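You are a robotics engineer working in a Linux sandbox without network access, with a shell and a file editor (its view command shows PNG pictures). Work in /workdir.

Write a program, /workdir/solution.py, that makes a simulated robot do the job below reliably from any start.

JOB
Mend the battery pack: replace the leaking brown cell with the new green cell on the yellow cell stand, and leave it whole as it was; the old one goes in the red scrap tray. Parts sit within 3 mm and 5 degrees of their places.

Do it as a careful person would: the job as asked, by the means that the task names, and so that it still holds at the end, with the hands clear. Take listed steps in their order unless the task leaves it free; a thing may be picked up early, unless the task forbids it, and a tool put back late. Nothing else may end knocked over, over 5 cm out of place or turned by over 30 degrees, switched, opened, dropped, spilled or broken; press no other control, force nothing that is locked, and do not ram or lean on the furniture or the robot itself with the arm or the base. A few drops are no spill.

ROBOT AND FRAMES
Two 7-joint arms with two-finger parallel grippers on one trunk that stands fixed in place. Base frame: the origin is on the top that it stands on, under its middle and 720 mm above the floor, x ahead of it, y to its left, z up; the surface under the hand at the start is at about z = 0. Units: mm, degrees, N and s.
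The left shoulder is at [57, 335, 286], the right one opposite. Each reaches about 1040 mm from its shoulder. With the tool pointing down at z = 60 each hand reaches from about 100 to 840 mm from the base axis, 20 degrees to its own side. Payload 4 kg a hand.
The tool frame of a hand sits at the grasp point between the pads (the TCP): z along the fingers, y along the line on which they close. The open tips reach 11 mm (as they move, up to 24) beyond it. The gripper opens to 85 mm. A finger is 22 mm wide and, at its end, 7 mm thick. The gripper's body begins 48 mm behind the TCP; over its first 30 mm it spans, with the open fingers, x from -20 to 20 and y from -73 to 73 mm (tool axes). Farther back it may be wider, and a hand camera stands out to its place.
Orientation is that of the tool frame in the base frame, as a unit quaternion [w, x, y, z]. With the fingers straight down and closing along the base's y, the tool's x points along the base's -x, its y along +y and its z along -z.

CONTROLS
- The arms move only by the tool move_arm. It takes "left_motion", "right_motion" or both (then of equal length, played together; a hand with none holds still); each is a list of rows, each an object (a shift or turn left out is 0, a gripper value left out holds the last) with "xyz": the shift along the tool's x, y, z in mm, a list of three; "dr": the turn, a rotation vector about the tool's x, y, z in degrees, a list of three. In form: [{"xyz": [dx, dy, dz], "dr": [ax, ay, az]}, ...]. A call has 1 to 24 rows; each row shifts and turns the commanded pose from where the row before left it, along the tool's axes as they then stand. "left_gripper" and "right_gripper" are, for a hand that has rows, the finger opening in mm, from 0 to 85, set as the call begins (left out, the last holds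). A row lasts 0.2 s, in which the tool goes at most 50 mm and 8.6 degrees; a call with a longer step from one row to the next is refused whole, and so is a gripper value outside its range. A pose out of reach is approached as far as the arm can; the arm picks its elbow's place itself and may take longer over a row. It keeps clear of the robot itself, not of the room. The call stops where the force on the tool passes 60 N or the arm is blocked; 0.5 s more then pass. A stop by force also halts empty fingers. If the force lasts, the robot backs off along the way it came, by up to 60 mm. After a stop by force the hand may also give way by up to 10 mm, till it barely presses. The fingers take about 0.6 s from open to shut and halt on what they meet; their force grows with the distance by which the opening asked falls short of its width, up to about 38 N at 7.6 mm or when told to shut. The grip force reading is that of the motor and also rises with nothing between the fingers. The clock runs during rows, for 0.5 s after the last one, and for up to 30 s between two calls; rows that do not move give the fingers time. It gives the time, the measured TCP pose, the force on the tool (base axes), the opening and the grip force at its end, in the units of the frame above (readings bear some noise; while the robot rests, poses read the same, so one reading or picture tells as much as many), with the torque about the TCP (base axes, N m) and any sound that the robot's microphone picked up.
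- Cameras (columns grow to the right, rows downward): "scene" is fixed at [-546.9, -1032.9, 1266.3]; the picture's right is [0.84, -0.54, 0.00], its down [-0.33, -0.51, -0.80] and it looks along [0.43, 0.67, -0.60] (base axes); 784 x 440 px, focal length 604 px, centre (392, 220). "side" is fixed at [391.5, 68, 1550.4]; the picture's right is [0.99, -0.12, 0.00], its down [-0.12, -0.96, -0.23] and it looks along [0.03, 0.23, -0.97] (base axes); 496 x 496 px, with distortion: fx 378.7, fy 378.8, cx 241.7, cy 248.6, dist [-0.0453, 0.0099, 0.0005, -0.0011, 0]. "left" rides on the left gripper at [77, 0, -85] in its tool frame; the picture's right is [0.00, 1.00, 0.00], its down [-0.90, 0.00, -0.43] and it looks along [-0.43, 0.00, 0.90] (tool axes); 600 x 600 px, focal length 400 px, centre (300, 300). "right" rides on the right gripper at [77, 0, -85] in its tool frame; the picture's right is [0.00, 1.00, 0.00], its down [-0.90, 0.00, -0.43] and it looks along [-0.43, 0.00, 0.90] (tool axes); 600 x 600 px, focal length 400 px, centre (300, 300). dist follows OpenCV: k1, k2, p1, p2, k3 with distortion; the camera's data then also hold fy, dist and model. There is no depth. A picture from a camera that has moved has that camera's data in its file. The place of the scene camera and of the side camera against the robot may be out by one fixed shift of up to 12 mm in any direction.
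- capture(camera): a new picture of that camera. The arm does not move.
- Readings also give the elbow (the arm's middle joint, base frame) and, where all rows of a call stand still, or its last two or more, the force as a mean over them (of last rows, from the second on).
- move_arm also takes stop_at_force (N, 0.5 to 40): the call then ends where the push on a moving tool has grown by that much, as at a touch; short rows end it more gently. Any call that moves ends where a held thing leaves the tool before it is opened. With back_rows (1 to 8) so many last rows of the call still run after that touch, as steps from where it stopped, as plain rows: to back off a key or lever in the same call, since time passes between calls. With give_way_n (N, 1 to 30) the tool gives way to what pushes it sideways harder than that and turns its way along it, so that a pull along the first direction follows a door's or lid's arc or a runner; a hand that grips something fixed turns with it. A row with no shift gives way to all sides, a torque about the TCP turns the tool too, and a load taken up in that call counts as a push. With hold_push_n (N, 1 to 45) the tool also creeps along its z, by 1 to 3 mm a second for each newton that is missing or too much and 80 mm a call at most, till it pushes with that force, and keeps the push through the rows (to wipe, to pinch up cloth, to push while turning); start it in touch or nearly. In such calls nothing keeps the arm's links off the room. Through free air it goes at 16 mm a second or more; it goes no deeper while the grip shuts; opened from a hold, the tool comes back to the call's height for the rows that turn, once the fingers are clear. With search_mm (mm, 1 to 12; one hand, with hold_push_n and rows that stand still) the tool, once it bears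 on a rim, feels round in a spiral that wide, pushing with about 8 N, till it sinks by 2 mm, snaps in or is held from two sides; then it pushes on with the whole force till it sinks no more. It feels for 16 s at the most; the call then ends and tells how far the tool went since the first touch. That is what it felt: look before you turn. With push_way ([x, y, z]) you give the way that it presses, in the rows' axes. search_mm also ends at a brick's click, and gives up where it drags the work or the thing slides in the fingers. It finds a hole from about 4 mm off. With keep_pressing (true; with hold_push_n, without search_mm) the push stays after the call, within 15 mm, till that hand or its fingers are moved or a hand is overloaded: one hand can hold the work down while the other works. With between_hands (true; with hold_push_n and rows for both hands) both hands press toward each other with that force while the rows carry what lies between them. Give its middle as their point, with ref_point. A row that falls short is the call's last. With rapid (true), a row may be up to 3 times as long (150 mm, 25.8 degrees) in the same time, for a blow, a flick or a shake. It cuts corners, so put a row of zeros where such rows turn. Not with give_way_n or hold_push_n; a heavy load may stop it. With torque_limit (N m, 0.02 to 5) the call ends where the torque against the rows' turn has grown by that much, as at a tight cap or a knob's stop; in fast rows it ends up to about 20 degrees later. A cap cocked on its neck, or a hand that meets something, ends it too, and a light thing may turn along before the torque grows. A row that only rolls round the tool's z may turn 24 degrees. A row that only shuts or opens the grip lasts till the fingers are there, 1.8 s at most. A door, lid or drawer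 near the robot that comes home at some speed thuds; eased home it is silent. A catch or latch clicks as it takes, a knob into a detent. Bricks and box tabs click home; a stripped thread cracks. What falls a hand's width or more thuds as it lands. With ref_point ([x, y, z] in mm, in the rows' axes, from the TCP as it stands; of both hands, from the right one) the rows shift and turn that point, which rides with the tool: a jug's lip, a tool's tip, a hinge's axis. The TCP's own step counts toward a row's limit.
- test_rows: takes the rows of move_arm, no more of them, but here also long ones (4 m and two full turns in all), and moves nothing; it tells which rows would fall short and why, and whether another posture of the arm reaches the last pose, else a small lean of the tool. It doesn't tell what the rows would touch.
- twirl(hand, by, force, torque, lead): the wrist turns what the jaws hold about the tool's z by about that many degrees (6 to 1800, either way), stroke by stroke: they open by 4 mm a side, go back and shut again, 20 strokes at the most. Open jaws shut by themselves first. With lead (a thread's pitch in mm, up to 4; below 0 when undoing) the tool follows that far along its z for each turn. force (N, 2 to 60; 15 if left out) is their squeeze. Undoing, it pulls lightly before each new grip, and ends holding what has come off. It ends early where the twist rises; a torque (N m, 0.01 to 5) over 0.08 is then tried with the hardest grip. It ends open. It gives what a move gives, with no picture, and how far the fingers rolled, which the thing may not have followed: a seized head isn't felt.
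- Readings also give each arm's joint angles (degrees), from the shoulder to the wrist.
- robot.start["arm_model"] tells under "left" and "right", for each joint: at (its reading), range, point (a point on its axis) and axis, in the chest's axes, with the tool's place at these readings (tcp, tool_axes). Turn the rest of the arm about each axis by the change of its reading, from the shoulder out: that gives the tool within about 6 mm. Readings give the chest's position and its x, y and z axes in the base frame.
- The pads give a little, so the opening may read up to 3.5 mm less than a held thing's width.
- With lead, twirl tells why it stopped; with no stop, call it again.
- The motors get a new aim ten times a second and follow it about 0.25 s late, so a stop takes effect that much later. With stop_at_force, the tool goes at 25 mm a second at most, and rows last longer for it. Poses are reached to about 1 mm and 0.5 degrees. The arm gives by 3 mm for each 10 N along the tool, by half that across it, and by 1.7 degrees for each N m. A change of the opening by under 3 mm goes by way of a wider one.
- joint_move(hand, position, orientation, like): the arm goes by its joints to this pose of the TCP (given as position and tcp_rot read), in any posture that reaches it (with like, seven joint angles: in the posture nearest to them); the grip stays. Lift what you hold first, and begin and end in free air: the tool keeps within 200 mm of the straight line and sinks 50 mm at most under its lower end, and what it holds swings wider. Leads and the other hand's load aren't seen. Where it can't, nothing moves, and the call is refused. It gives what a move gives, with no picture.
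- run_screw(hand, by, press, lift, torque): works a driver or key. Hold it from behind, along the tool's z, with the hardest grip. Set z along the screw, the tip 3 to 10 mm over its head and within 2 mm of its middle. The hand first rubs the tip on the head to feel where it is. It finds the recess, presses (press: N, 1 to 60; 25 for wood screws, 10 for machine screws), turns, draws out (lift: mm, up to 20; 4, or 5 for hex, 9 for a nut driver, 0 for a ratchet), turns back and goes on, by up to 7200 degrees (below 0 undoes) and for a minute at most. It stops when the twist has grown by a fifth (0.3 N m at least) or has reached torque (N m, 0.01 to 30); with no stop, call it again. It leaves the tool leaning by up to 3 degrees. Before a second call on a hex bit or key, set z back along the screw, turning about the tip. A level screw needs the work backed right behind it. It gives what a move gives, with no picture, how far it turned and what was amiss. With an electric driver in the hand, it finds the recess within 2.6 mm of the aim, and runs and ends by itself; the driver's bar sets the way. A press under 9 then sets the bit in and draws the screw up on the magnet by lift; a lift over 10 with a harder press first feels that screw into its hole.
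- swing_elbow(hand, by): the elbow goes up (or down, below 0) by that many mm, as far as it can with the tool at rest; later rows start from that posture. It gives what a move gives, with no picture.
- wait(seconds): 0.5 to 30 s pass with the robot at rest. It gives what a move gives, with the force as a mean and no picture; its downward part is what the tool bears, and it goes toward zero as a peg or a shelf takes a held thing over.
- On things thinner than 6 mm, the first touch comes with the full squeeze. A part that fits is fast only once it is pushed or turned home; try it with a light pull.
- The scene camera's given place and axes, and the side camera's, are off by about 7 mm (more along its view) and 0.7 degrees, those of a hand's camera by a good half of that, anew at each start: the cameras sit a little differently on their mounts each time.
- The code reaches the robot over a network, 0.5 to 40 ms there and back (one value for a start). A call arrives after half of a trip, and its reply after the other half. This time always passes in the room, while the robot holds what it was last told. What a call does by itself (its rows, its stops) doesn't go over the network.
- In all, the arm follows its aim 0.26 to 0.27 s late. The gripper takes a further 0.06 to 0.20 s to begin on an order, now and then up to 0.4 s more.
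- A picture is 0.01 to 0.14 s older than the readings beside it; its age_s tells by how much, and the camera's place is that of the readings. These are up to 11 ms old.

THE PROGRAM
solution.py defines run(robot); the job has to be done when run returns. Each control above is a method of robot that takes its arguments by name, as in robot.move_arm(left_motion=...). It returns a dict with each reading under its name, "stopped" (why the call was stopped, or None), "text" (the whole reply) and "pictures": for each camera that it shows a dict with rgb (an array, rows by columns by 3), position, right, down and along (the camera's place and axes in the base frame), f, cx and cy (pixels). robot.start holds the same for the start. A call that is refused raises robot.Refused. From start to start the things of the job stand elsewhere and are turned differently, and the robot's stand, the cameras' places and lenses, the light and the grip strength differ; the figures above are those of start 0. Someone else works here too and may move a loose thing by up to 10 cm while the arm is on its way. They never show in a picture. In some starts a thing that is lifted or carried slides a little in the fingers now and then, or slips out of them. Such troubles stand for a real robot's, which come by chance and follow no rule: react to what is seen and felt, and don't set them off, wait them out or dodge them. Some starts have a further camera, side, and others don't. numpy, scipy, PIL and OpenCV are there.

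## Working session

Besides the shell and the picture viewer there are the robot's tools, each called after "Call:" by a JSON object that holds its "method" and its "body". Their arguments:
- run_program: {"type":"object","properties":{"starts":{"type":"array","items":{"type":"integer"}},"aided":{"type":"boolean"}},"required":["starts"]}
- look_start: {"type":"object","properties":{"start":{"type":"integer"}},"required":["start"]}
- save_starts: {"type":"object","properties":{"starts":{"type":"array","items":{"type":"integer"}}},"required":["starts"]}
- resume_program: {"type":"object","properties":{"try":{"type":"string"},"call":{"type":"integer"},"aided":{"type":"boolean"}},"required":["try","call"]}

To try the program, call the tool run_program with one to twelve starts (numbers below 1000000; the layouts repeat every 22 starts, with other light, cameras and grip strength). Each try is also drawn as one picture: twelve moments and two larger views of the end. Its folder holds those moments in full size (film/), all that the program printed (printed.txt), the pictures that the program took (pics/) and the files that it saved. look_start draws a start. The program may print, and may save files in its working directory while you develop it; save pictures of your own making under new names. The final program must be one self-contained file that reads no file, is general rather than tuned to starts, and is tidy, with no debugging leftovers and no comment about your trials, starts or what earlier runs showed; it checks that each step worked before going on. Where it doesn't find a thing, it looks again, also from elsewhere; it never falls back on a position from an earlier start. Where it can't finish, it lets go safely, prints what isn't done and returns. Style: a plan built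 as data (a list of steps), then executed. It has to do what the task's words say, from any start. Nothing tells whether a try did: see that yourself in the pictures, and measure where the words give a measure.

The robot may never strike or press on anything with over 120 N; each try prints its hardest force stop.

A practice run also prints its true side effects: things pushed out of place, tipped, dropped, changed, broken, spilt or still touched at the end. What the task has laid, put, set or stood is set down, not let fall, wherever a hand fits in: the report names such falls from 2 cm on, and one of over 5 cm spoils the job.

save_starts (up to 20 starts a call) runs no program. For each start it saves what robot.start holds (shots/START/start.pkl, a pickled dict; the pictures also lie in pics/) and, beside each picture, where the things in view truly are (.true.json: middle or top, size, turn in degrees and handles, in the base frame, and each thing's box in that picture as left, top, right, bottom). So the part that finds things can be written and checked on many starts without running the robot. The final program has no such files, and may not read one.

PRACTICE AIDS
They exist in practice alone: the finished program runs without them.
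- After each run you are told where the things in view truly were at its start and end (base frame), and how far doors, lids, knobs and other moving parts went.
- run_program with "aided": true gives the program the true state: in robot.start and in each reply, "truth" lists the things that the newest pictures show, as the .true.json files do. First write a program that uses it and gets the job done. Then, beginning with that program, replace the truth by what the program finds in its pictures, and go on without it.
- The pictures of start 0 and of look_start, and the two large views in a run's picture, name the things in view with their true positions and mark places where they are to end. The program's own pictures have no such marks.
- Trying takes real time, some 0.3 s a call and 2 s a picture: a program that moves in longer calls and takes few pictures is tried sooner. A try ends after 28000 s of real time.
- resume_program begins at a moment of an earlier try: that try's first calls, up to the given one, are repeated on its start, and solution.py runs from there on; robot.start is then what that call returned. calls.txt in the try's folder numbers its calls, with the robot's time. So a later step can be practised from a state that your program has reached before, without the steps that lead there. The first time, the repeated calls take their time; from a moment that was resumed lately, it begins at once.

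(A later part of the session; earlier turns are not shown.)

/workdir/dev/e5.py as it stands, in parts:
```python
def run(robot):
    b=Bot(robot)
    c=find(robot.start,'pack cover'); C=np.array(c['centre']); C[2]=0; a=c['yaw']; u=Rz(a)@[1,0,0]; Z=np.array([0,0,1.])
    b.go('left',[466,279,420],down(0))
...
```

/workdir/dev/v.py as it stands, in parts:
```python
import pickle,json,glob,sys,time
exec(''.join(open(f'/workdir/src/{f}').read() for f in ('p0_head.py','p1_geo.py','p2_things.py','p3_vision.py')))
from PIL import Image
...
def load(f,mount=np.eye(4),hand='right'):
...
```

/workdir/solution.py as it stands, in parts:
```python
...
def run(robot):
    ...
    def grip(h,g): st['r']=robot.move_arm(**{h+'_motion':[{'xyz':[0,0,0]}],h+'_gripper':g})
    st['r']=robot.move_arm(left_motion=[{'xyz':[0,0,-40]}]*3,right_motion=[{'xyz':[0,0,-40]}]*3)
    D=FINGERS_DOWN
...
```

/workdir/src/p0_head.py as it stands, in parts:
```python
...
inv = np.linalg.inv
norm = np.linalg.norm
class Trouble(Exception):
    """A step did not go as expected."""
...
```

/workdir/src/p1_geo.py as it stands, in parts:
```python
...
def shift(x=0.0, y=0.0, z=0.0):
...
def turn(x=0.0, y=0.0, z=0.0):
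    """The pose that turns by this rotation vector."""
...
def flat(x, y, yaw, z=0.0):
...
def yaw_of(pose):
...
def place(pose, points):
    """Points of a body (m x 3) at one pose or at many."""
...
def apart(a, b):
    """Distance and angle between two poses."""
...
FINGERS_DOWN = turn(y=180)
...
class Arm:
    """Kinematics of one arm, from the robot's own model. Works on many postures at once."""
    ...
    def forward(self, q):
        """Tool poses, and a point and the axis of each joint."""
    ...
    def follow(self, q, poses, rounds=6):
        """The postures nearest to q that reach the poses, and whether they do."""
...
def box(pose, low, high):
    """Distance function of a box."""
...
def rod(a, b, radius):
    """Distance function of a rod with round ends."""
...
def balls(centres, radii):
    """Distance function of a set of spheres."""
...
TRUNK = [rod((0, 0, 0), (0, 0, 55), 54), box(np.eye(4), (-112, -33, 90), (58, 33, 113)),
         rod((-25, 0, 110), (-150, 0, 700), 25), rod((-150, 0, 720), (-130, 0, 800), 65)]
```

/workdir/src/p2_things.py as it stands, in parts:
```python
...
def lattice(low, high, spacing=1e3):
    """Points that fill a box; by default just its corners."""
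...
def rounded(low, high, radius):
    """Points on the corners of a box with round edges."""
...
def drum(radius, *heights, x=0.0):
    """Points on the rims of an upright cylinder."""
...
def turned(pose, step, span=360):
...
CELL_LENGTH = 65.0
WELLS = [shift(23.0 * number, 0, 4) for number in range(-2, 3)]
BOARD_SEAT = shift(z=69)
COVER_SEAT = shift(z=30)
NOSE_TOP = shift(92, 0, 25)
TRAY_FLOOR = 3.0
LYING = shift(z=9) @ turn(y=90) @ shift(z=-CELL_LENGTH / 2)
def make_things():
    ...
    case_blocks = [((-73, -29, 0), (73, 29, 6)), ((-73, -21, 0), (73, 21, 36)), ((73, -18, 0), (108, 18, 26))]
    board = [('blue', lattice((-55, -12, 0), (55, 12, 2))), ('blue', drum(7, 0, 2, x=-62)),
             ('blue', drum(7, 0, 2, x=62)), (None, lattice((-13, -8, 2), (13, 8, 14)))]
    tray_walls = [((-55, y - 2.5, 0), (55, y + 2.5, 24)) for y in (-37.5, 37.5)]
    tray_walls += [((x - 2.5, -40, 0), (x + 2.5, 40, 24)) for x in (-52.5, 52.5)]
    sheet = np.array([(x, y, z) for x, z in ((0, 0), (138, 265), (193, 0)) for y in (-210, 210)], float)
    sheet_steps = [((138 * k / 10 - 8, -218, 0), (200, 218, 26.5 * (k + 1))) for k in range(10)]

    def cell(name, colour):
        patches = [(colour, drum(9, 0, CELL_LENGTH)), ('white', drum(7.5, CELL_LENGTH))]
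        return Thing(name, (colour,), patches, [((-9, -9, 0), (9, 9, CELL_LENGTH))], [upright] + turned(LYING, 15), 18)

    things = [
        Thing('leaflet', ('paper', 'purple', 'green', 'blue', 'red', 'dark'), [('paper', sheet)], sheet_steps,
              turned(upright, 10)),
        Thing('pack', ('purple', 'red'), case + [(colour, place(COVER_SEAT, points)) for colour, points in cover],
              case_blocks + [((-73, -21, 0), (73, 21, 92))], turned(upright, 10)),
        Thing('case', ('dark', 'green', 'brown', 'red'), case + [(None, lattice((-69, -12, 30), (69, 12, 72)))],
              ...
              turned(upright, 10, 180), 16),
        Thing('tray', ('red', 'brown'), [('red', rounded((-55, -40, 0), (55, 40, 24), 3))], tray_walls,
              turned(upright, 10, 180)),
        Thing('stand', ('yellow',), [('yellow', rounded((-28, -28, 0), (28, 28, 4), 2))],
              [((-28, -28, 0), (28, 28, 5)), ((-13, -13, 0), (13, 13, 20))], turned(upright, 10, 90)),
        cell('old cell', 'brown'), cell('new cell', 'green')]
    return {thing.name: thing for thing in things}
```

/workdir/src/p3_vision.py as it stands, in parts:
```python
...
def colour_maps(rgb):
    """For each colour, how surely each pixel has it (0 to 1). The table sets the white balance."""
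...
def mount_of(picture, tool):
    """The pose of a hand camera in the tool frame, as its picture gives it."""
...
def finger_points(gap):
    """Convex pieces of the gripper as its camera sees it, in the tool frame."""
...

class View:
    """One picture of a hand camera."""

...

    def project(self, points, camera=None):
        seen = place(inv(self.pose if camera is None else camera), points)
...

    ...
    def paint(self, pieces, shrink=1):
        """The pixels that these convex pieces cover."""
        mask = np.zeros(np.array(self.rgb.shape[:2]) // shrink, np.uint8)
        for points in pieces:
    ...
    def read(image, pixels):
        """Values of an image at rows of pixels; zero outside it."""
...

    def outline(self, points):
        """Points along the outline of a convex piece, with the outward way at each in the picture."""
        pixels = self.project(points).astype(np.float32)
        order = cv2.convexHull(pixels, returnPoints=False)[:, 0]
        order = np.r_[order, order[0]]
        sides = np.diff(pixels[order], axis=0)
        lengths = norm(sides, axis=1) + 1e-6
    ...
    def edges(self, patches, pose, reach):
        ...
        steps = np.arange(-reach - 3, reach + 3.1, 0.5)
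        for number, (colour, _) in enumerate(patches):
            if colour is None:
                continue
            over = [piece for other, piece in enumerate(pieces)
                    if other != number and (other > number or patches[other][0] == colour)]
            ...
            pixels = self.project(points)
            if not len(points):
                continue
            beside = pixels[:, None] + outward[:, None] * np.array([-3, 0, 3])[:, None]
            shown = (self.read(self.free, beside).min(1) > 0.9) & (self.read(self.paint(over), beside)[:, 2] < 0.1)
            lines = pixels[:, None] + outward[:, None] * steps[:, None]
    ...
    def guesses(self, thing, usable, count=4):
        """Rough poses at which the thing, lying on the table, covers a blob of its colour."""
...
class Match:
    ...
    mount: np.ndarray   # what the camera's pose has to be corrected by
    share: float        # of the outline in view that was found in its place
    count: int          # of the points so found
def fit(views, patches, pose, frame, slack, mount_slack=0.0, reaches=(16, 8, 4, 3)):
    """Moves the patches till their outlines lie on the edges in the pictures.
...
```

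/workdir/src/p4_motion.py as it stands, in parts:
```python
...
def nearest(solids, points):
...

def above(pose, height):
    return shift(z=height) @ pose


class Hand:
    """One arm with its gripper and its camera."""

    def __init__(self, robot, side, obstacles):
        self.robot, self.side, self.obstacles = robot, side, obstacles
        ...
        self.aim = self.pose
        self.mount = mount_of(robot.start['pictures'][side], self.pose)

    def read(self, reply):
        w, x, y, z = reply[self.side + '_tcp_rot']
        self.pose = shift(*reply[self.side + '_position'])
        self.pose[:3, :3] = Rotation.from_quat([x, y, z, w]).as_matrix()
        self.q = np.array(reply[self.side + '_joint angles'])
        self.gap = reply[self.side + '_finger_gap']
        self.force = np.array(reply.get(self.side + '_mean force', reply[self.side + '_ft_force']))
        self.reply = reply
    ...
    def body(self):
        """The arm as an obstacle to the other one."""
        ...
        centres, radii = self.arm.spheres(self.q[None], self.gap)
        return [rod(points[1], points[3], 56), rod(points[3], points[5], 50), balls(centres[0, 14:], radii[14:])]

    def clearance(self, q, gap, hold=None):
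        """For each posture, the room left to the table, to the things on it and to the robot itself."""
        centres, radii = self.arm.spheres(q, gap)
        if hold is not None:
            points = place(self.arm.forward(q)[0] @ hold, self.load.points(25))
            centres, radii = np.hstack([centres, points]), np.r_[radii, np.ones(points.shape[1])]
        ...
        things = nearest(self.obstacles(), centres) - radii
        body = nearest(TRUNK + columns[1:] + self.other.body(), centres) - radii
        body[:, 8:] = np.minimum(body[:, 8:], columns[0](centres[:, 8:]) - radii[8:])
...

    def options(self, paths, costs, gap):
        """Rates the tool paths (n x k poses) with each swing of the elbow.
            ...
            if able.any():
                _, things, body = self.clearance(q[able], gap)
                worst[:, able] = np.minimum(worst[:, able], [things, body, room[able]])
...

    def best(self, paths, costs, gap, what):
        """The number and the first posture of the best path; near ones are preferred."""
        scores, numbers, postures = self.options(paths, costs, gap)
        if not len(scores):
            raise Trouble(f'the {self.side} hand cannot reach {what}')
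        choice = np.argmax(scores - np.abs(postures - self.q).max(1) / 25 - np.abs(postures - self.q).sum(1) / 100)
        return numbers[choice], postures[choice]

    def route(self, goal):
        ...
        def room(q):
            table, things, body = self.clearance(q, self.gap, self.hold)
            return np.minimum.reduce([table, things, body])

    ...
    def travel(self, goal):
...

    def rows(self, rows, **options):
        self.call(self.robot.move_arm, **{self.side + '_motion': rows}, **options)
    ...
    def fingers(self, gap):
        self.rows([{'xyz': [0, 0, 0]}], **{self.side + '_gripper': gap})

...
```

View /workdir/dev/m.png

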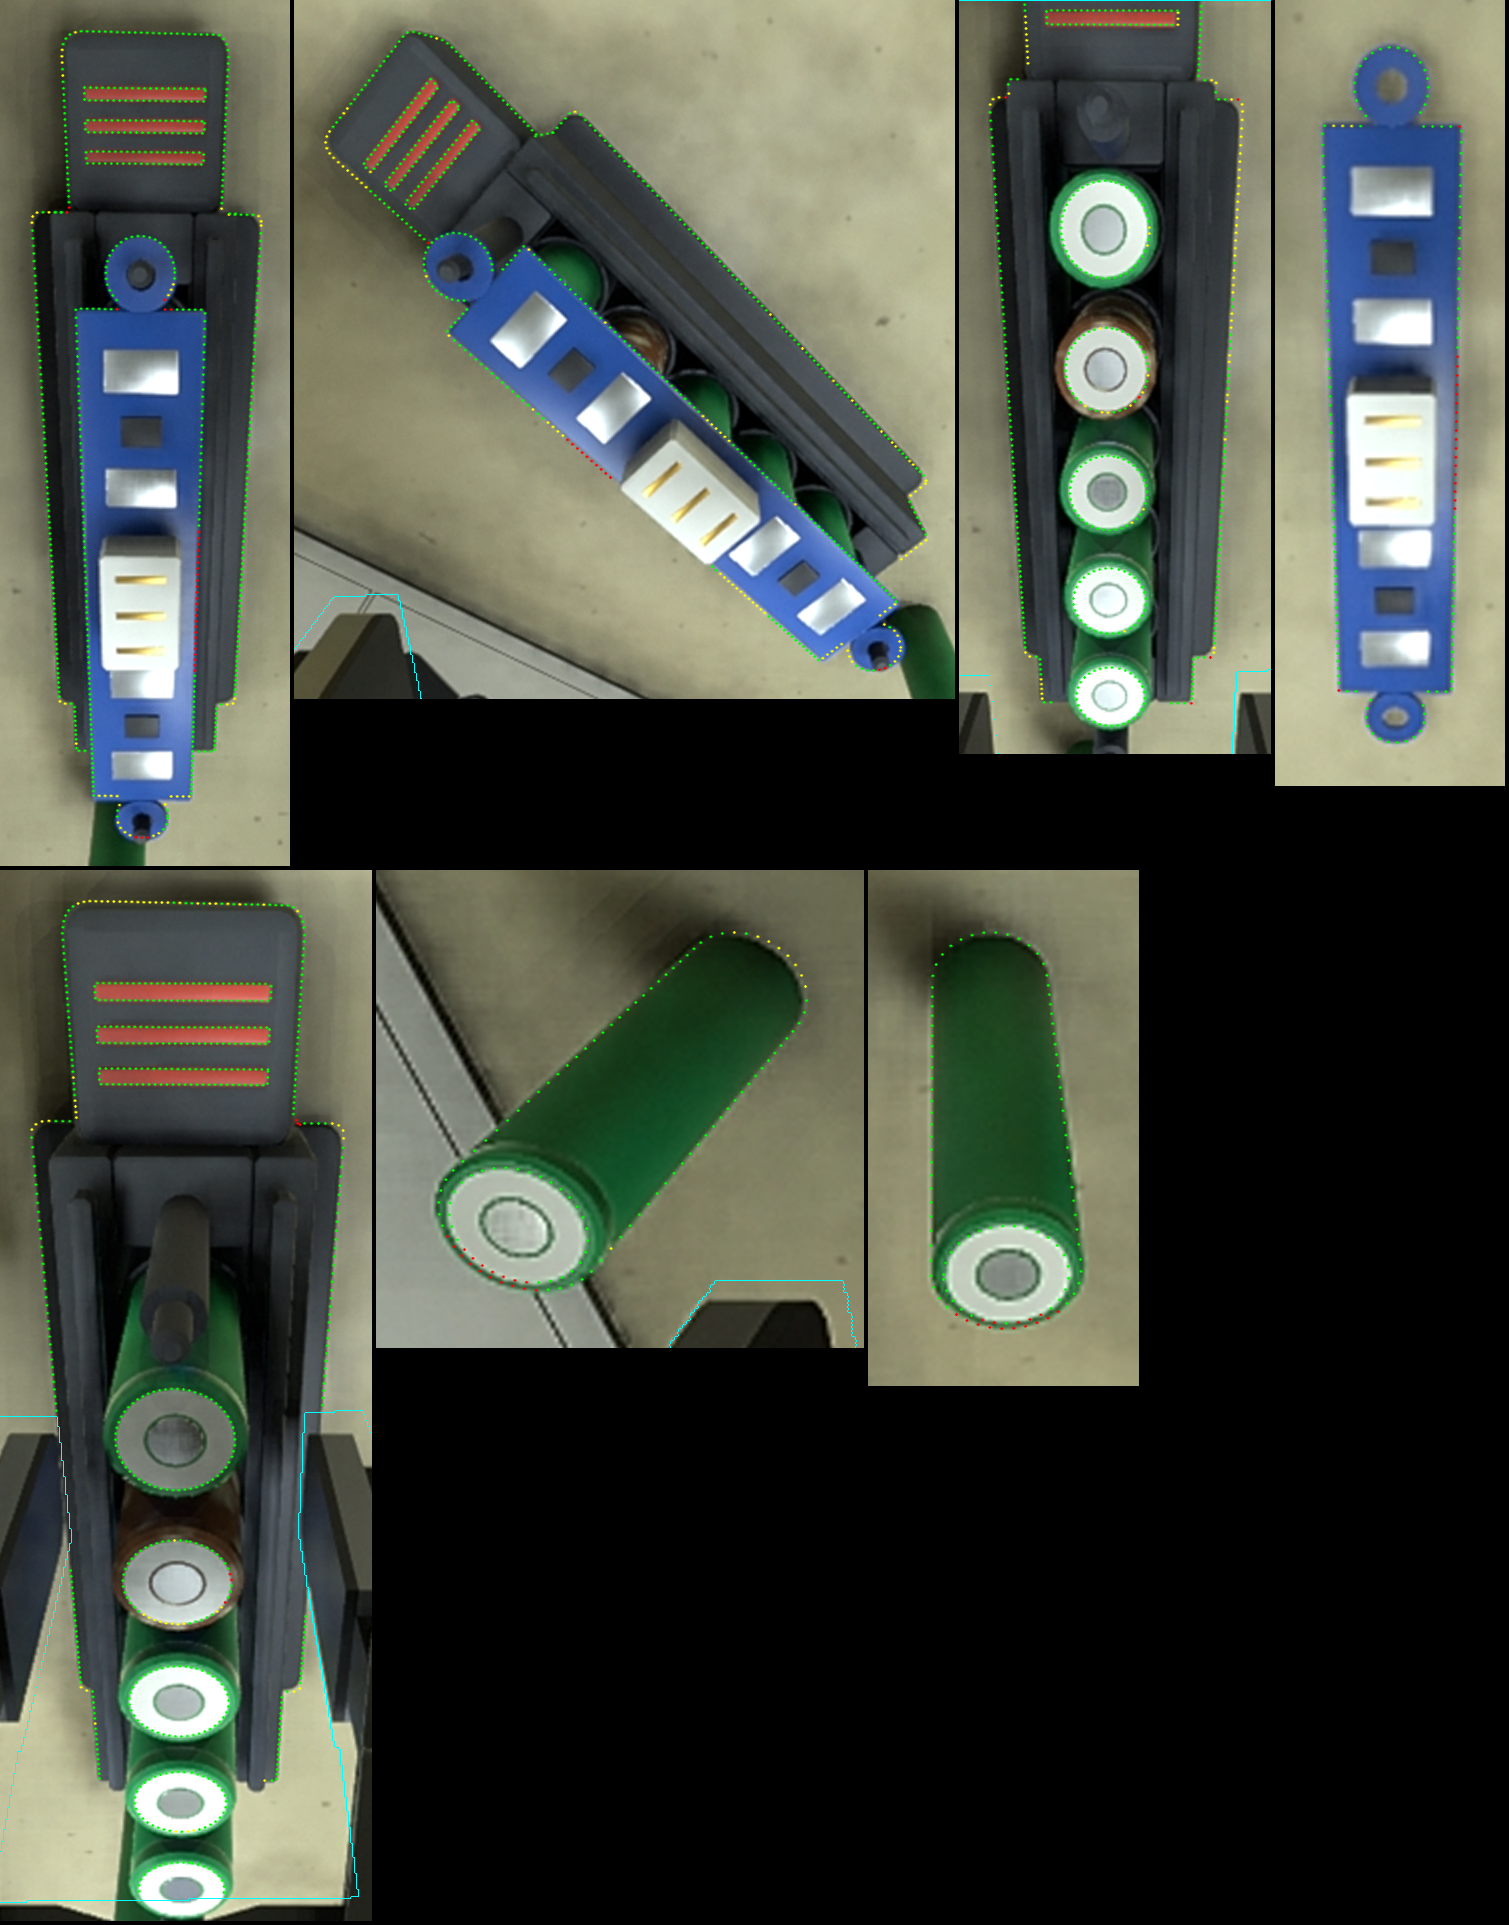

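```bash
cd /workdir; python - <<'E'
s=open('src/p2_things.py').read()
s=s.replace("""    board = [('blue', lattice((-55, -12, 0), (55, 12, 2))), ('blue', drum(7, 0, 2, x=-62)),
             ('blue', drum(7, 0, 2, x=62)), (None, lattice((-13, -8, 2), (13, 8, 14)))]""","""    board = [('blue', lattice((-56.7, -12, 0), (56.7, 12, 1.5))), ('blue', drum(6.3, 0, 1.8, x=-63)),
             ('blue', drum(6.3, 0, 1.8, x=63)), (None, lattice((-13, -8, 2), (13, 8, 14)))]""")
s=s.replace("""    sheet = np.array([(x, y, z) for x, z in ((0, 0), (138, 265), (193, 0)) for y in (-210, 210)], float)
    sheet_steps = [((138 * k / 10 - 8, -218, 0), (200, 218, 26.5 * (k + 1))) for k in range(10)]
""","""    sheet = np.array([(x, y, z) for x, z in ((0, 0), (0, 299), (171, 89)) for y in (-210, 210)], float)
""")
s=s.replace("""[('paper', sheet)], sheet_steps,
              turned(upright, 10)),""","""[('paper', sheet)],
              [((-8, -218, 0), (175, 218, 307))], turned(turn(y=27.5), 10)),""")
s=s.replace("[('red', rounded((-55, -40, 0), (55, 40, 24), 3))], tray_walls,\n","[('red', rounded((-55, -40, 0), (55, 40, 24), 3))],\n              tray_walls + [((-55, -40, 0), (55, 40, TRAY_FLOOR))], ").replace(",               turned",", turned")
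s=s.replace("patches = [(colour, drum(9, 0, CELL_LENGTH)), ('white', drum(7.5, CELL_LENGTH))]","patches = [(colour, np.vstack([drum(9, 0.8, 64.4), drum(8.2, 0, 65)])), ('white', drum(7.5, 65.4))]")
open('src/p2_things.py','w').write(s)

s=open('src/p3_vision.py').read()
a=s.index("class View:"); b=s.index("    def project(")
s=s[:a]+'''class Camera:
    """A hand camera at one pose of the tool."""

    def __init__(self, picture, tool, mount, gap):
        self.tool, self.pose = tool, tool @ mount
        self.size = np.array(picture['rgb'].shape[:2])
        self.focal, self.centre = picture['f'], np.array([picture['cx'], picture['cy']]) - 0.5
        self.free = ~self.paint([place(tool, piece) for piece in finger_points(gap)])

    def hide(self, thing, pose):
        self.free &= ~self.paint([place(pose, lattice(np.subtract(low, 1), np.add(high, 1))) for low, high in thing.blocks])

'''+s[b:]
s=s.replace("np.zeros(np.array(self.rgb.shape[:2]) // shrink, np.uint8)","np.zeros(self.size // shrink, np.uint8)")
s=s.replace('''    def outline(self, points):''','''
class View(Camera):
    """One picture of a hand camera."""

    def __init__(self, picture, tool, mount, gap):
        super().__init__(picture, tool, mount, gap)
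        self.rgb = picture['rgb'].astype(np.float32)
        self.maps = colour_maps(self.rgb)

    def outline(self, points):''')
s=s.replace('''        for number, (colour, _) in enumerate(patches):
            if colour is None:
                continue
''','''        camera = (inv(pose) @ self.pose)[:3, 3]
        for number, (colour, points) in enumerate(patches):
            sight = camera - points.mean(0)
            if colour is None or (np.ptp(points[:, 2]) == 0 and sight[2] < 0.3 * norm(sight)):
                continue
''')
s=s.replace('''            pixels = self.project(points)
            if not len(points):
                continue
            beside''','''            if not len(points):
                continue
            pixels = self.project(points)
            beside''')
open('src/p3_vision.py','w').write(s)

s=open('src/p4_motion.py').read()
s=s.replace("""        self.mount = mount_of(robot.start['pictures'][side], self.pose)
""","""        self.picture = robot.start['pictures'][side]
        self.mount = mount_of(self.picture, self.pose)
""")
s=s.replace("""        return [rod(points[1], points[3], 56), rod(points[3], points[5], 50), balls(centres[0, 14:], radii[14:])]

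    def clearance(self, q, gap, hold=None):""","""        solids = [rod(points[1], points[3], 56), rod(points[3], points[5], 50), balls(centres[0, 14:], radii[14:])]
        return solids + ([box(self.pose @ self.hold, *block) for block in self.load.blocks] if self.load else [])

    def clearance(self, q, gap, loaded, alone=False):""")
s=s.replace("""        if hold is not None:
            points = place(self.arm.forward(q)[0] @ hold, self.load.points(25))""","""        if loaded and self.load:
            points = place(self.arm.forward(q)[0] @ self.hold, self.load.points(25))""")
s=s.replace("TRUNK + columns[1:] + self.other.body()","TRUNK + columns[1:] + ([] if alone else self.other.body())")
s=s.replace("def options(self, paths, costs, gap):","def options(self, paths, costs, gap, alone=False):")
s=s.replace("self.clearance(q[able], gap)","self.clearance(q[able], gap, stage == 0, alone)")
s=s.replace("""            table, things, body = self.clearance(q, self.gap, self.hold)
            return np.minimum.reduce([table, things, body])""","""            return np.min(self.clearance(q, self.gap, True), 0)""")
s=s.replace('''    def best(self, paths, costs, gap, what):
        """The number and the first posture of the best path; near ones are preferred."""
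        scores, numbers, postures = self.options(paths, costs, gap)
        if not len(scores):
            raise Trouble(f'the {self.side} hand cannot reach {what}')
        choice = np.argmax(scores - np.abs(postures - self.q).max(1) / 25 - np.abs(postures - self.q).sum(1) / 100)
        return numbers[choice], postures[choice]
''','''    def best(self, paths, costs, gap):
        """The score, the number and the first posture of the best path; near ones are preferred."""
        scores, numbers, postures = self.options(paths, costs, gap)
        if not len(scores):
            return -np.inf, None, None
        scores = scores - norm(postures - self.q, axis=1) / 25
        return scores.max(), numbers[scores.argmax()], postures[scores.argmax()]
''')
s=s.replace('''    def rows(self, rows, **options):''','''    def approach(self, paths, costs, gap, what):
        """Travels to the beginning of the best of these paths, and tells which it is."""
        _, number, posture = self.best(paths, costs, gap)
        if number is None:
            raise Trouble(f'the {self.side} hand cannot reach {what}')
        self.travel(posture)
        return number

    def look_at(self, points, poses, costs):
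        """Takes a picture from that one of the poses which shows the points best."""
        camera = Camera(self.picture, np.eye(4), self.mount, self.gap)
        if self.load:
            camera.hide(self.load, self.hold)
        shown = camera.read(camera.free, camera.project(place(inv(poses), points))).mean(1)
        self.approach(poses[:, None], costs + 100 * (1 - shown), self.gap, 'a place to look from')
        return self.look()

    def rows(self, rows, **options):''')
s=s.replace('''def above(pose, height):
    return shift(z=height) @ pose
''','''def above(pose, height):
    return shift(z=height) @ pose


def descents(poses, height):
    """Paths that come straight down to the poses."""
    return np.stack([above(poses, height), poses], 1)
''')
open('src/p4_motion.py','w').write(s)
E
cat > src/p5_job.py <<'E'


# ---------------------------------------------------------------- grasps and places

def hung(yaw, lean=0.0, roll=0.0):
    """Fingers down, the camera towards the yaw; the hand leans that way by lean, and to its left by roll."""
    return turn(z=yaw + 180) @ turn(y=-lean) @ turn(x=roll) @ FINGERS_DOWN


def pinch(lean, floor, middle):
    """A leaning tool whose finger tips stay above floor, and whose pads cross the z axis at the height middle."""
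    tips = floor + 11 * abs(np.sin(np.radians(lean)))
    return shift(z=middle) @ hung(0, lean) @ shift(z=(middle - tips) / np.cos(np.radians(lean)) - 24)


def is_lying(pose):
    return abs(pose[2, 2]) < 0.7


def grasps(thing, yaws):
    """Ways to take the thing, as (cost, tool poses); all poses of one way hold it alike."""
    if thing.name == 'cover':
        ways = [(abs(lean) / 3 + abs(x) / 5, [flat(x, 0, yaw) @ pinch(lean, 33, 48)])
                for yaw in (0, 180) for lean in (0, -12, 12, -24, 24) for x in (0, -20, 20)]
    elif thing.name == 'board':
        ways = [(abs(lean) / 2, [turn(z=yaw) @ pinch(lean, 4.5, 10)]) for yaw in (0, 180) for lean in (0, -12, 12, 24)]
    elif not is_lying(thing.pose):
        ways = [(abs(lean) / 5, [turn(z=yaw) @ pinch(lean, 39 - abs(lean) / 6, 55) for yaw in yaws])
                for lean in (0, -13, 13, -25, 25)]
    else:
        level = inv(thing.pose) @ flat(*place(thing.pose, [(0, 0, 42)])[0, :2], yaw_of(thing.pose @ turn(y=-90)))
        ways = [(abs(lean) / 8, [level @ turn(z=yaw) @ pinch(lean, 2, 9)])
                for yaw in (0, 180) for lean in (0, -20, 20, -35, 35, -45, 45, -55, 55)]
    return [(cost, thing.pose @ np.array(poses)) for cost, poses in ways]


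def held_as(thing, hold):
    """A cell is round, so its frame is spun till its y lies along the line on which the fingers close."""
    return hold @ turn(z=np.degrees(np.arctan2(-hold[1, 0], hold[1, 1]))) if 'cell' in thing.name else hold


def nose_presses(pack):
    """Poses of a shut hand whose tips just touch the nose of the pack, with their costs."""
    poses, costs = [], []
    for yaw, lean, roll in itertools.product(range(-90, 91, 30), (20, 32, 44, 56), range(0, 360, 45)):
        tool = hung(yaw, lean) @ turn(z=roll)
        corners = place(tool, lattice((-11, -7, 24), (11, 7, 24)))
        lowest = corners[corners[:, 2] < corners[:, 2].min() + 1].mean(0)
        poses.append(pack.pose @ NOSE_TOP @ shift(*-lowest) @ tool)
        costs.append(lean / 5 + abs(yaw) / 20)
    return np.array(poses), np.array(costs)


def tray_places(tray):
    """Poses for a cell on the floor of the tray, the flatter the cheaper."""
    poses, costs = [], []
    for yaw, x, side in itertools.product((0, 20, 40, 140, 160, 180, 200, 220, 320, 340), (0, -9, 9), (0, 180)):
        spot = tray.pose @ flat(x, 0, yaw, TRAY_FLOOR)
        for tilt in (90, 80, 70, 62):
            poses.append(spot @ shift(x=-CELL_LENGTH / 2) @ turn(y=tilt) @ shift(x=-9) @ turn(z=side))
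            costs.append((90 - tilt) / 3 + abs(x) / 4 + 6 * abs(np.sin(np.radians(yaw))))
        poses.append(spot @ turn(z=side / 2))
        costs.append(50 + abs(x) / 4)
    return np.array(poses), np.array(costs)


# ---------------------------------------------------------------- the job

BENCH = (-70, -400), (520, 420)
BEYOND_BENCH = [box(np.eye(4), (-500, -900, 0), (900, -420, 200)), box(np.eye(4), (-500, 470, 0), (900, 900, 200)),
                box(np.eye(4), (600, -900, 0), (900, 900, 200))]
UNSEEN = [box(np.eye(4), (-70, -420, 0), (600, 470, 110)), box(np.eye(4), (280, -250, 0), (600, 470, 280))]
LOOKOUTS = [(190, 70, 180), (220, -160, 180), (230, 190, 90), (130, -60, 100), (330, -220, 0)]    # x, y, yaw
RESTS = {'left': (380, 640, 400), 'right': (380, -430, 380)}
ON_TABLE = np.array([20, 20, 0, 0, 0, 20.0])
IN_FINGERS = np.array([5, 0.3, 5, 0.3, 6, 0.3])
MOUNT_SLACK = np.array([3, 3, 3, 0.4, 0.4, 0.4])
GRID = 5
HOVER = 45
OVER_PACK = 92


class Job:
    def __init__(self, robot):
        self.things = make_things()
        self.left, self.right = Hand(robot, 'left', self.obstacles), Hand(robot, 'right', self.obstacles)
        self.left.other, self.right.other = self.right, self.left
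        self.grid = np.dstack(np.meshgrid(*[np.arange(a, b, GRID) for a, b in zip(*BENCH)], 0.0, indexing='ij'))
        self.bare = np.zeros(self.grid.shape[:2], bool)
        self.surveyed = False
        self.seats = {'cover': COVER_SEAT, 'board': BOARD_SEAT}

    def obstacles(self):
        known = [thing for thing in self.things.values() if thing.pose is not None]
        solids = [box(thing.pose, *block) for thing in known for block in thing.blocks]
        return solids + BEYOND_BENCH + ([] if self.surveyed else UNSEEN)

    # ---- finding things

    def match(self, thing, view, pose):
        return fit([view], thing.patches, pose, shift(*pose[:3, 3]), ON_TABLE)

    def sight(self, thing, view):
        """Finds the thing in the picture, where it should be or else elsewhere. Tells whether it is there."""
        match = None if thing.pose is None else self.match(thing, view, thing.pose)
        if match is None or match.share < 0.7:
            others = [other for other in self.things.values() if other is not thing and other.pose is not None
                      and thing.colours[0] in other.colours]
            usable = view.free & view.paint([lattice((*BENCH[0], 0), (*BENCH[1], 0), 30)])
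            usable &= ~view.paint([place(other.pose, other.points(20)) for other in others])
            matches = [self.match(thing, view, pose) for pose in view.guesses(thing, usable)]
            match = max(matches + [match] * (match is not None), key=lambda m: m.count * m.share, default=None)
        if match is None or match.share < 0.5 or match.count < 20:
            return False
        thing.pose = match.pose
        return True

    def views_of(self, point, distance, yaw, aside=0.0):
        """Tool poses that show the point in the upper half of the picture, with their costs."""
        poses, costs = [], []
        for swivel, lean, roll, more in itertools.product((0, -20, 20, -45, 45), (0, -12, -25), (0, -15, 15), (1, 1.25)):
            tool = hung(yaw + swivel, lean, roll)
            seen = place(tool @ self.right.mount, [np.multiply((aside, -0.15, 1), distance * more)])[0]
            poses.append(shift(*(point - seen)) @ tool)
            costs.append(abs(swivel) / 5 + abs(lean + 12) / 6 + abs(roll) / 3 + (more - 1) * 30)
        return np.array(poses), np.array(costs)

    def lookouts(self):
        """Pictures of the bench from high up, one after the other."""
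        for x, y, yaw in LOOKOUTS:
            poses, costs = self.views_of((x, y, 0), 500, yaw)
            view = self.right.look_at(lattice((x - 100, y - 100, 0), (x + 100, y + 100, 0), 50), poses, costs)
            self.bare |= view.read(view.maps['table'] * view.free, view.project(self.grid)) > 0.5
            yield view

    def close_up(self, thing, distance=190, yaw=None, aside=0.0):
        points = place(thing.pose, thing.points(20))
        if yaw is None:
            yaw = yaw_of(self.right.pose)
        return self.right.look_at(points, *self.views_of(points.mean(0), distance, yaw, aside))

    def find(self, thing):
        if thing.pose is None and not any(self.sight(thing, view) for view in self.lookouts()):
            raise Trouble(f'the {thing.name} is nowhere to be seen')

    def refind(self, thing, view):
        """Brings the pose of the thing up to date; forgets it if the picture does not show the thing."""
        if not self.sight(thing, view):
            thing.pose = None
            raise Trouble(f'the {thing.name} is not where it was')

    def check_hold(self, hand, view):
        """Measures how the load sits in the fingers, then leaves it out of the picture."""
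        matches = []
        for x, z, tilt in [(0, 0, 0), (0, 7, 0), (-6, 3, 0), (6, 3, 0), (0, 3, -9), (0, 3, 9), (0, 14, 0)]:
            pose = view.tool @ shift(x, 0, z) @ turn(y=tilt) @ hand.hold
            matches.append(fit([view], hand.load.patches, pose, view.tool, IN_FINGERS))
            if matches[0].share > 0.7:
                break
        match = max(matches, key=lambda m: m.count * m.share)
        if match.share > 0.45:
            hand.hold = held_as(hand.load, inv(view.tool) @ match.pose)
        view.hide(hand.load, view.tool @ hand.hold)

    def free_places(self, thing, rests, near):
        """Poses for the thing on bare table, with their costs: roomy and near ones are cheap."""
        spots = self.grid[::5, ::5][self.bare[::5, ::5]]
        poses = np.array([shift(*spot) @ rest for spot in spots for rest in rests])
        points = place(poses, thing.points(25))
        cells = ((points[..., :2] - BENCH[0]) / GRID).round().astype(int).clip(0, np.array(self.bare.shape) - 1)
        around = cv2.distanceTransform(np.pad(self.bare, 1).astype(np.uint8), cv2.DIST_L2, 5)[1:-1, 1:-1] * GRID
        room = np.minimum(around[cells[..., 0], cells[..., 1]], nearest(self.obstacles() + TRUNK, points)).min(1)
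        costs = (70 - room).clip(0) / 2 + norm(poses[:, :2, 3] - near[:2, 3], axis=1) / 25
        costs += (280 - norm(poses[:, :2, 3] - self.right.arm.shoulder[:2], axis=1)).clip(0) / 3
        cheapest = [number for number in np.argsort(costs) if room[number] > 20][:90]
        if not cheapest:
            raise Trouble(f'there is no free place for the {thing.name}')
        return poses[cheapest], costs[cheapest]

    # ---- moving things

    def plan_grasp(self, thing, goals, goal_costs, rise, yaws):
        """The best grasp from which one of the goals can be reached, as a tool pose and a posture above it."""
        hand, gap, best = self.right, opening(thing), (-np.inf, None, None)
        for cost, poses in grasps(thing, yaws):
            score, number, posture = hand.best(descents(poses, rise), cost, gap)
            if score + 60 - np.min(goal_costs) > best[0]:
                hold = held_as(thing, inv(poses[number]) @ thing.pose)
                score += max(hand.options(descents(goals @ inv(hold), HOVER), goal_costs, gap)[0], default=-np.inf)
                best = max(best, (score, poses[number], posture), key=lambda item: item[0])
        return best[1:]

    def pick(self, thing, goals, goal_costs, seat=None):
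        """Takes the thing from the table, or from its seat in the case, so that it can go to one of the goals."""
        hand, base = self.right, thing if seat is None else self.things['case']
        rise = HOVER if seat is None else max(HOVER, OVER_PACK - seat[2, 3])
        for _ in range(4):
            self.find(base)
            believed = base.pose
            thing.pose = base.pose if seat is None else base.pose @ seat
            grasp, posture = self.plan_grasp(thing, goals, goal_costs, rise, range(0, 360, 20 if seat is None else 180))
            if grasp is None:
                raise Unreachable(f'the {thing.name} cannot be taken to its place')
            hand.fingers(opening(thing))
            hand.travel(posture)
            self.refind(base, hand.look())
            grasp = base.pose @ inv(believed) @ grasp
            distance, angle = apart(hand.pose, above(grasp, rise))
            if distance < 8 and angle < 8:
                thing.pose = base.pose if seat is None else base.pose @ seat
                self.take(hand, thing, grasp)
                hand.line(above(grasp, rise), 4)
                return
        raise Trouble(f'the {thing.name} does not stay in its place')

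    def take(self, hand, thing, grasp):
        hand.line(above(grasp, hand.pose[2, 3] - grasp[2, 3]))
        if hand.feel(grasp, 4, 5):
            raise Trouble(f'the fingers met something on their way to the {thing.name}')
        hand.grasp(thing)
        hand.hold = held_as(thing, hand.hold)

    def put(self, hand, goals, costs):
        """Sets the load down at the best of the goals."""
        thing = hand.load
        goal = goals[hand.approach(descents(goals @ inv(hand.hold), HOVER), costs, opening(thing), 'its place')]
        self.check_hold(hand, hand.look())
        down = goal @ inv(hand.hold)
        hand.line(above(down, HOVER))
        if not hand.feel(above(down, 10), 4) and not hand.feel(above(down, -8), 1.5):
            raise Trouble(f'the {thing.name} did not touch down')
        if hand.pose[2, 3] > down[2, 3] + 8:
            raise Trouble(f'something is in the way of the {thing.name}')
        hand.release()
        thing.pose = goal
        hand.line(above(hand.aim, HOVER))

    def rest(self, hand):
        poses = np.array([shift(*RESTS[hand.side]) @ hung(yaw) for yaw in range(0, 360, 30)])
        hand.approach(poses[:, None], 0, hand.gap, 'its resting place')

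    # ---- the steps

    def get_ready(self):
        for hand in (self.left, self.right):
            hand.fingers(85)
            hand.line(above(hand.aim, max(0, 380 - hand.aim[2, 3])), 25)
        self.rest(self.left)

    def survey(self):
        wanted = [self.things[name] for name in ('leaflet', 'pack', 'tray', 'new cell', 'stand')]
        for number, view in enumerate(self.lookouts()):
            for thing in wanted:
                if thing.pose is None:
                    self.sight(thing, view)
            if number and all(thing.pose is not None for thing in wanted):
                break
        missing = [thing.name for thing in wanted[:4] if thing.pose is None]
        if missing:
            raise Trouble('not found: ' + ', '.join(missing))
        self.surveyed = True

    def calibrate(self):
        """Finds how the right camera sits on its hand, from pictures of the pack taken all round."""
        pack, views = self.things['pack'], []
        self.find(pack)
        bearing = np.degrees(np.arctan2(*(pack.pose[:2, 3] - self.right.arm.shoulder[:2])[::-1]))
        for distance, yaw, aside in ((260, 90, -0.3), (260, 90, 0.3), (190, 15, 0), (240, -60, 0.3), (240, -60, -0.3)):
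            views.append(self.close_up(pack, distance, bearing + yaw, aside))
            self.refind(pack, views[-1])
        match = fit(views, pack.patches, pack.pose, pack.pose, ON_TABLE, MOUNT_SLACK, (24, 12, 6, 4, 3))
        if match.share < 0.65:
            raise Trouble('the pictures of the pack do not agree')
        pack.pose, self.right.mount = match.pose, self.right.mount @ match.mount

    def plan_opening(self):
        """Which hand pulls the cover and which holds the nose down, each with its pose and posture."""
        pack, cover = self.things['pack'], self.things['cover']
        cover.pose = pack.pose @ COVER_SEAT
        pulls = grasps(cover, None)
        pull_poses, pull_costs = np.array([poses[0] for _, poses in pulls]), np.array([cost for cost, _ in pulls])
        press_poses, press_costs = nose_presses(pack)
        cover.pose, rise, gap = None, OVER_PACK - COVER_SEAT[2, 3], opening(cover)
        lifted = box(pack.pose @ COVER_SEAT, (-73, -21, 0), (73, 21, 62 + rise))
        best = (-np.inf, None, None)
        for puller, holder in ((self.right, self.left), (self.left, self.right)):
            pulling = puller.options(descents(pull_poses, rise), pull_costs, gap, alone=True)
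            scores, numbers, postures = holder.options(descents(above(press_poses, 8), 20), press_costs, 0, alone=True)
            if not len(scores):
                continue
            low = holder.arm.follow(postures, press_poses[numbers])[0]
            centres, radii = holder.arm.spheres(np.vstack([postures, low]), 0)
            cover_room = (lifted(centres) - radii).min(1)
            for score, number, posture in zip(*pulling):
                if score + scores[0] + 37 < best[0]:
                    break
                q = puller.arm.follow([posture] * 2, descents(pull_poses[[number]], rise)[0])[0]
                spheres, sizes = puller.arm.spheres(q, gap)
                room = balls(spheres.reshape(-1, 3), np.tile(sizes + sizes.clip(0, 50) / 5, 2))(centres) - radii
                room = np.minimum(room.min(1), cover_room * 2).reshape(2, -1).min(0)
                totals = np.where(room > 5, score + scores + 1.5 * room.clip(0, 25), -np.inf)
                choice = totals.argmax()
                if totals[choice] > best[0]:
                    best = (totals[choice], (puller, pull_poses[number], posture),
                            (holder, press_poses[numbers[choice]], postures[choice]))
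        if best[1] is None:
            raise Trouble('the hands cannot both get at the pack')
        return best[1:]

    def pull_cover(self):
        pack, case, cover = (self.things[name] for name in ('pack', 'case', 'cover'))
        self.rest(self.left)
        self.find(pack)
        self.refind(pack, self.close_up(pack))
        (puller, pull, pull_posture), (holder, press, press_posture) = self.plan_opening()
        puller.fingers(opening(cover))
        holder.fingers(0)
        for hand in (self.right, self.left):
            hand.travel(pull_posture if hand is puller else press_posture)
        believed = pack.pose
        self.refind(pack, puller.look())
        if max(apart(believed, pack.pose)) > 9:
            raise Trouble('the pack has been moved')
        pack.pose, cover.pose = believed, believed @ COVER_SEAT
        self.take(puller, cover, pull)
        if not holder.feel(above(press, -8), 2, 5) or holder.pose[2, 3] > press[2, 3] + 5:
            raise Trouble('the holding hand missed the nose')
        holder.rows([{'xyz': [0, 0, 0]}] * 3, hold_push_n=15, push_way=(-holder.pose[2, :3]).tolist(), keep_pressing=True)
        holder.aim = holder.pose
        if puller.feel(above(pull, 12), 1, 30) or puller.force[2] < -2.5:
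            raise Trouble('the cover does not come off')
        case.pose, pack.pose = pack.pose, None
        puller.line(above(pull, OVER_PACK - COVER_SEAT[2, 3]), 4)
        holder.line(above(holder.aim, 30), 5)
        self.rest(holder)

    def set_cover_aside(self):
        cover = self.things['cover']
        for hand in (self.left, self.right):
            if hand.load is cover:
                self.put(hand, *self.free_places(cover, turned(np.eye(4), 30), hand.pose))
        self.rest(self.left)
        self.right.fingers(85)

    def set_board_aside(self):
        board, case = self.things['board'], self.things['case']
        self.find(case)
        places = self.free_places(board, turned(np.eye(4), 30), case.pose)
        if not self.right.load:
            self.pick(board, *places, BOARD_SEAT)
        self.put(self.right, *places)

    def spot_old_cell(self):
        case = self.things['case']
        self.find(case)
        view = self.close_up(case, 190, yaw_of(case.pose) + 180)
        self.refind(case, view)
        rims = np.array([view.project(place(case.pose @ well, drum(8.4, 64.5))) for well in WELLS])
        brown = view.read(view.maps['brown'] - view.maps['green'], rims).mean(1)
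        if np.sort(brown)[-1] < np.sort(brown)[-2] + 0.3:
            raise Trouble('no single cell looks brown')
        self.seats['old cell'] = self.seats['new cell'] = WELLS[brown.argmax()]

    def scrap_old_cell(self):
        cell, tray = self.things['old cell'], self.things['tray']
        self.find(tray)
        if not self.right.load:
            self.pick(cell, *tray_places(tray), self.seats['old cell'])
        self.put(self.right, *tray_places(tray))

    def stand_new_cell(self):
        cell = self.things['new cell']
        for _ in range(4):
            if not self.right.load:
                self.find(cell)
                if not is_lying(cell.pose):
                    return
                places = self.free_places(cell, turned(np.eye(4), 30), cell.pose)
                try:
                    self.pick(cell, *places)
                except Unreachable:
                    places = self.free_places(cell, turned(LYING, 30), cell.pose)
                    self.pick(cell, *places)
            self.put(self.right, *places)
        raise Trouble('the new cell does not stand')

    def seat_poses(self, thing):
        case = self.things['case']
        self.find(case)
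        return np.array([case.pose @ self.seats[thing.name] @ turn(z=yaw) for yaw in (0, 180)[:1 + ('cell' in thing.name)]])

    def fit_in(self, name):
        thing, case, hand = self.things[name], self.things['case'], self.right
        rise = OVER_PACK - self.seats[name][2, 3]
        if not hand.load:
            self.pick(thing, self.seat_poses(thing), 0)
        _, side, _ = hand.best(descents(self.seat_poses(thing) @ inv(hand.hold), rise), 0, opening(thing))
        if side is None:
            raise Trouble(f'the {name} cannot be brought to its seat')
        hover = above(self.seat_poses(thing)[side] @ inv(hand.hold), rise)
        offsets = np.array(list(itertools.product((-30, 0, 30, 60), (-90, -70, -50, 50, 70, 90), (10, 40))))
        poses = np.array([shift(*(flat(0, 0, yaw_of(hover))[:3, :3] @ offset)) @ hover for offset in offsets])
        view = hand.look_at(place(case.pose, case.points(15)), poses, norm(offsets, axis=1) / 8)
        self.check_hold(hand, view)
        self.refind(case, view)
        seated = self.seat_poses(thing)[side] @ inv(hand.hold)
        hand.approach(descents(seated[None], rise), 0, opening(thing), f'the seat of the {name}')
        hand.line(above(seated, rise))
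        hand.feel(above(seated, -3))
        if hand.pose[2, 3] > seated[2, 3] + 2:
            raise Trouble(f'the {name} stuck {hand.pose[2, 3] - seated[2, 3]:.0f} mm above its seat')
        hand.release()
        thing.pose = None
        hand.line(above(hand.aim, HOVER))

    def withdraw(self):
        self.rest(self.right)

    def recover(self):
        for hand in (self.right, self.left):
            if hand.pose[2, 3] < 200:
                hand.straight(above(hand.aim, 200 - hand.pose[2, 3]), 4, stop_at_force=15)


PLAN = [
    ('raise the hands', Job.get_ready),
    ('find the things on the bench', Job.survey),
    ('calibrate the hand camera', Job.calibrate),
    ('pull the cover off', Job.pull_cover),
    ('set the cover aside', Job.set_cover_aside),
    ('set the contact board aside', Job.set_board_aside),
    ('find the leaking cell', Job.spot_old_cell),
    ('put the leaking cell in the scrap tray', Job.scrap_old_cell),
    ('stand the new cell upright', Job.stand_new_cell),
    ('fit the new cell', Job.fit_in, 'new cell'),
    ('fit the contact board', Job.fit_in, 'board'),
    ('fit the cover', Job.fit_in, 'cover'),
    ('take the hands away', Job.withdraw),
]
TRIES = 3


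def run(robot):
    job = Job(robot)
    for number, (title, step, *arguments) in enumerate(PLAN):
        for _ in range(TRIES):
            try:
                step(job, *arguments)
                break
            except Trouble as trouble:
                print(f'{title}: {trouble}')
                job.recover()
        else:
            print('Not done: ' + '; '.join(title for title, *_ in PLAN[number:]))
            return
    print('The pack is mended.')
E
cat >> src/p0_head.py <<'E'


class Unreachable(Trouble):
    """No grasp takes a thing to where it should go."""
E
cat > dev/build.sh <<'E'
#!/bin/bash
# build.sh [extra dev files]
cd /workdir; cat src/p0_head.py src/p1_geo.py src/p2_things.py src/p3_vision.py src/p4_motion.py src/p5_job.py "$@" > solution.py
E
chmod +x dev/build.sh
cat > dev/fake.py <<'E'
import pickle,json,glob,sys,time,os
os.environ['OMP_NUM_THREADS']='1'; os.environ['OPENBLAS_NUM_THREADS']='1'
exec(''.join(open(f'/workdir/src/{f}').read() for f in sorted(os.listdir('/workdir/src')) if f.endswith('.py')))
np.set_printoptions(precision=0,suppress=True,linewidth=200)
def layout(i):
    T={}
    for f in glob.glob(f'/workdir/shots/{i}/pics/*.true.json'):
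        for t in json.load(open(f))['things']: T[t['name']]=t
    c=lambda n:(T[n].get('centre') or T[n]['top'])[:2]
    P={'pack':flat(*c('pack cover'),T['battery pack case']['yaw']),'tray':flat(*c('red scrap tray'),T['red scrap tray']['yaw'])}
    P['stand']=flat(*c('yellow cell stand'),T['yellow cell stand']['yaw']) if 'yellow cell stand' in T else flat(180,-125,0)
    P['leaflet']=flat(*c('leaflet'),T['leaflet']['yaw']+90)@shift(x=-96.5)@turn(y=27.5)
    g=T['green cell']; P['new cell']=flat(*c('green cell'),g['yaw']+FLIP)@(LYING if g['tilt']>45 else np.eye(4))
    return P
FLIP=int(os.environ.get('FLIP',0))
class Fake:
    class Refused(Exception): pass
    def __init__(s,i):
        s.start=pickle.load(open(f'/workdir/shots/{i}/start.pkl','rb')); s.arm={h:Arm(s.start,h) for h in('left','right')}
        s.q={h:np.array(s.start[h+'_joint angles']) for h in s.arm}; s.gap=dict(left=85,right=85); s.t=0; s.calls=0; s.pics=0; s.want=None; s.hops=0
    def pose(s,h): return s.arm[h].forward(s.q[h][None])[0][0]
    def reply(s,stopped=None):
        r=dict(stopped=stopped,text='heard: pop snap',time=s.t); s.calls+=1
        for h in s.arm:
            T=s.pose(h); x,y,z,w=Rotation.from_matrix(T[:3,:3]).as_quat()
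            r.update({h+'_position':T[:3,3],h+'_tcp_rot':[w,x,y,z],h+'_joint angles':s.q[h],h+'_finger_gap':s.gap[h],h+'_ft_force':[0,0,0]})
        return r
    def joint_move(s,hand,position,orientation,like):
        s.t+=.7+np.abs(np.array(like)-s.q[hand]).max()/20; s.q[hand]=np.array(like); s.hops+=1; return s.reply()
    def move_arm(s,**k):
        h='left' if 'left_motion' in k else 'right'; T=s.pose(h)
        if h+'_gripper' in k: s.gap[h]=k[h+'_gripper'] or s.want or 0
        for r in k[h+'_motion']:
            T=T@shift(*r['xyz'])@turn(*r.get('dr',(0,0,0))); s.q[h]=s.arm[h].follow(s.q[h][None],T[None])[0][0]; s.t+=.2
        s.t+=.5
        if s.arm[h].room(s.q[h])<0: print('LIMIT',h,s.q[h])
        return s.reply()
class FV(Camera):
    def __init__(s,*a):
        super().__init__(*a); s.maps={}
def harness(i,verbose=False,upto=None):
    R=Fake(i); P=layout(i); job=Job(R); log=[]
    def look(s): R.pics+=1; return FV(s.picture,s.pose,s.mount,s.gap)
    Hand.look=look
    def sight(s,thing,view):
        if thing.pose is None: thing.pose=P[thing.name]
        return True
    Job.sight=sight; Job.check_hold=lambda s,h,v:None
    def lookouts(s):
        for x,y,yaw in LOOKOUTS:
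            poses,costs=s.views_of((x,y,0),500,yaw); v=s.right.look_at(lattice((x-100,y-100,0),(x+100,y+100,0),50),poses,costs)
            m=v.free&~v.paint([place(p,s.things[n].points(30)) for n,p in P.items()]+[drum(55,0,286,x=60)+(0,y,0) for y in(-330,330)])
            s.bare|=(v.read(m,v.project(s.grid))>.5)&(s.grid[...,1]>-370); yield v
    Job.lookouts=lookouts
    g=globals(); g['fit']=lambda views,patches,pose,*a,**k:Match(pose,np.eye(4),1,100)
    def spot(s): s.close_up(s.things['case'],190,yaw_of(s.things['case'].pose)+180); s.seats['old cell']=s.seats['new cell']=WELLS[int(os.environ.get('WELL',3))]
    def feel(s,goal,step=2,force=3.5):
        stop={-8:8,-3:3}; fn=sys._getframe(1).f_code.co_name
        up=8 if (fn=='put' and step<2) or (fn=='pull_cover' and force==5) else 3 if fn in('fit_in','lower_into') else 0
        s.line(above(goal,up),step); return up>0
    Hand.feel=feel
    if not hasattr(Hand,'_grasp'): Hand._grasp=Hand.grasp; Hand._release=Hand.release; Job._po=Job.plan_opening
    def lean(T): return round(np.degrees(np.arccos(min(1,-T[2,2]))))
    def grasp(s,t):
        R.want=t.width; Hand._grasp(s,t); R.want=None; log.append(f"{s.side[0]}^{t.name}:{lean(s.pose)}")
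    def release(s):
        t=s.load; Hand._release(s); log.append(f"v{t.pose[:2,3].round().astype(int)}l{lean(s.pose)}t{round(np.degrees(np.arccos(min(1,t.pose[2,2]))))}")
    def po(s):
        a,b=Job._po(s); log.append(f'hold l{lean(b[1])} gapH{min((balls(*[x[0] if k==0 else x for k,x in enumerate(a[0].arm.spheres(a[0].arm.follow([a[2]],a[1][None])[0],66))])(b[0].arm.spheres(b[2][None],0)[0])-b[0].arm.spheres(b[2][None],0)[1]).ravel()):.0f}'); return a,b
    Hand.grasp=grasp; Hand.release=release; Job.plan_opening=po
    t0=time.time()
    for title,step,*a in PLAN[:upto]:
        t=time.time(); tt=R.t
        if step.__name__=='spot_old_cell': step=spot
        if step.__name__ in SKIP: continue
        try: step(job,*a)
        except Trouble as e: log.append(f'!!! {title}: {e}'); break
        if verbose: print(f'{title}: cpu {time.time()-t:.1f} sim {R.t-tt:.0f}')
    print(i,f'cpu{time.time()-t0:.0f} sim{R.t:.0f} calls{R.calls} pics{R.pics}',' '.join(log),flush=True); return job
SKIP=set()
if __name__=='__main__':
    for i in sys.argv[1:]: harness(int(i),len(sys.argv)==2)
E
python dev/fake.py 0
```

```text
raise the hands: cpu 0.1 sim 9
find the things on the bench: cpu 0.2 sim 5
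calibrate the hand camera: cpu 0.6 sim 19
pull the cover off: cpu 8.3 sim 46
0 cpu13 sim91 calls45 pics10 hold l56 gapH38 l^cover:0 v[ 330 -200]l0t0 !!! set the cover aside: the left arm finds no clear way
```

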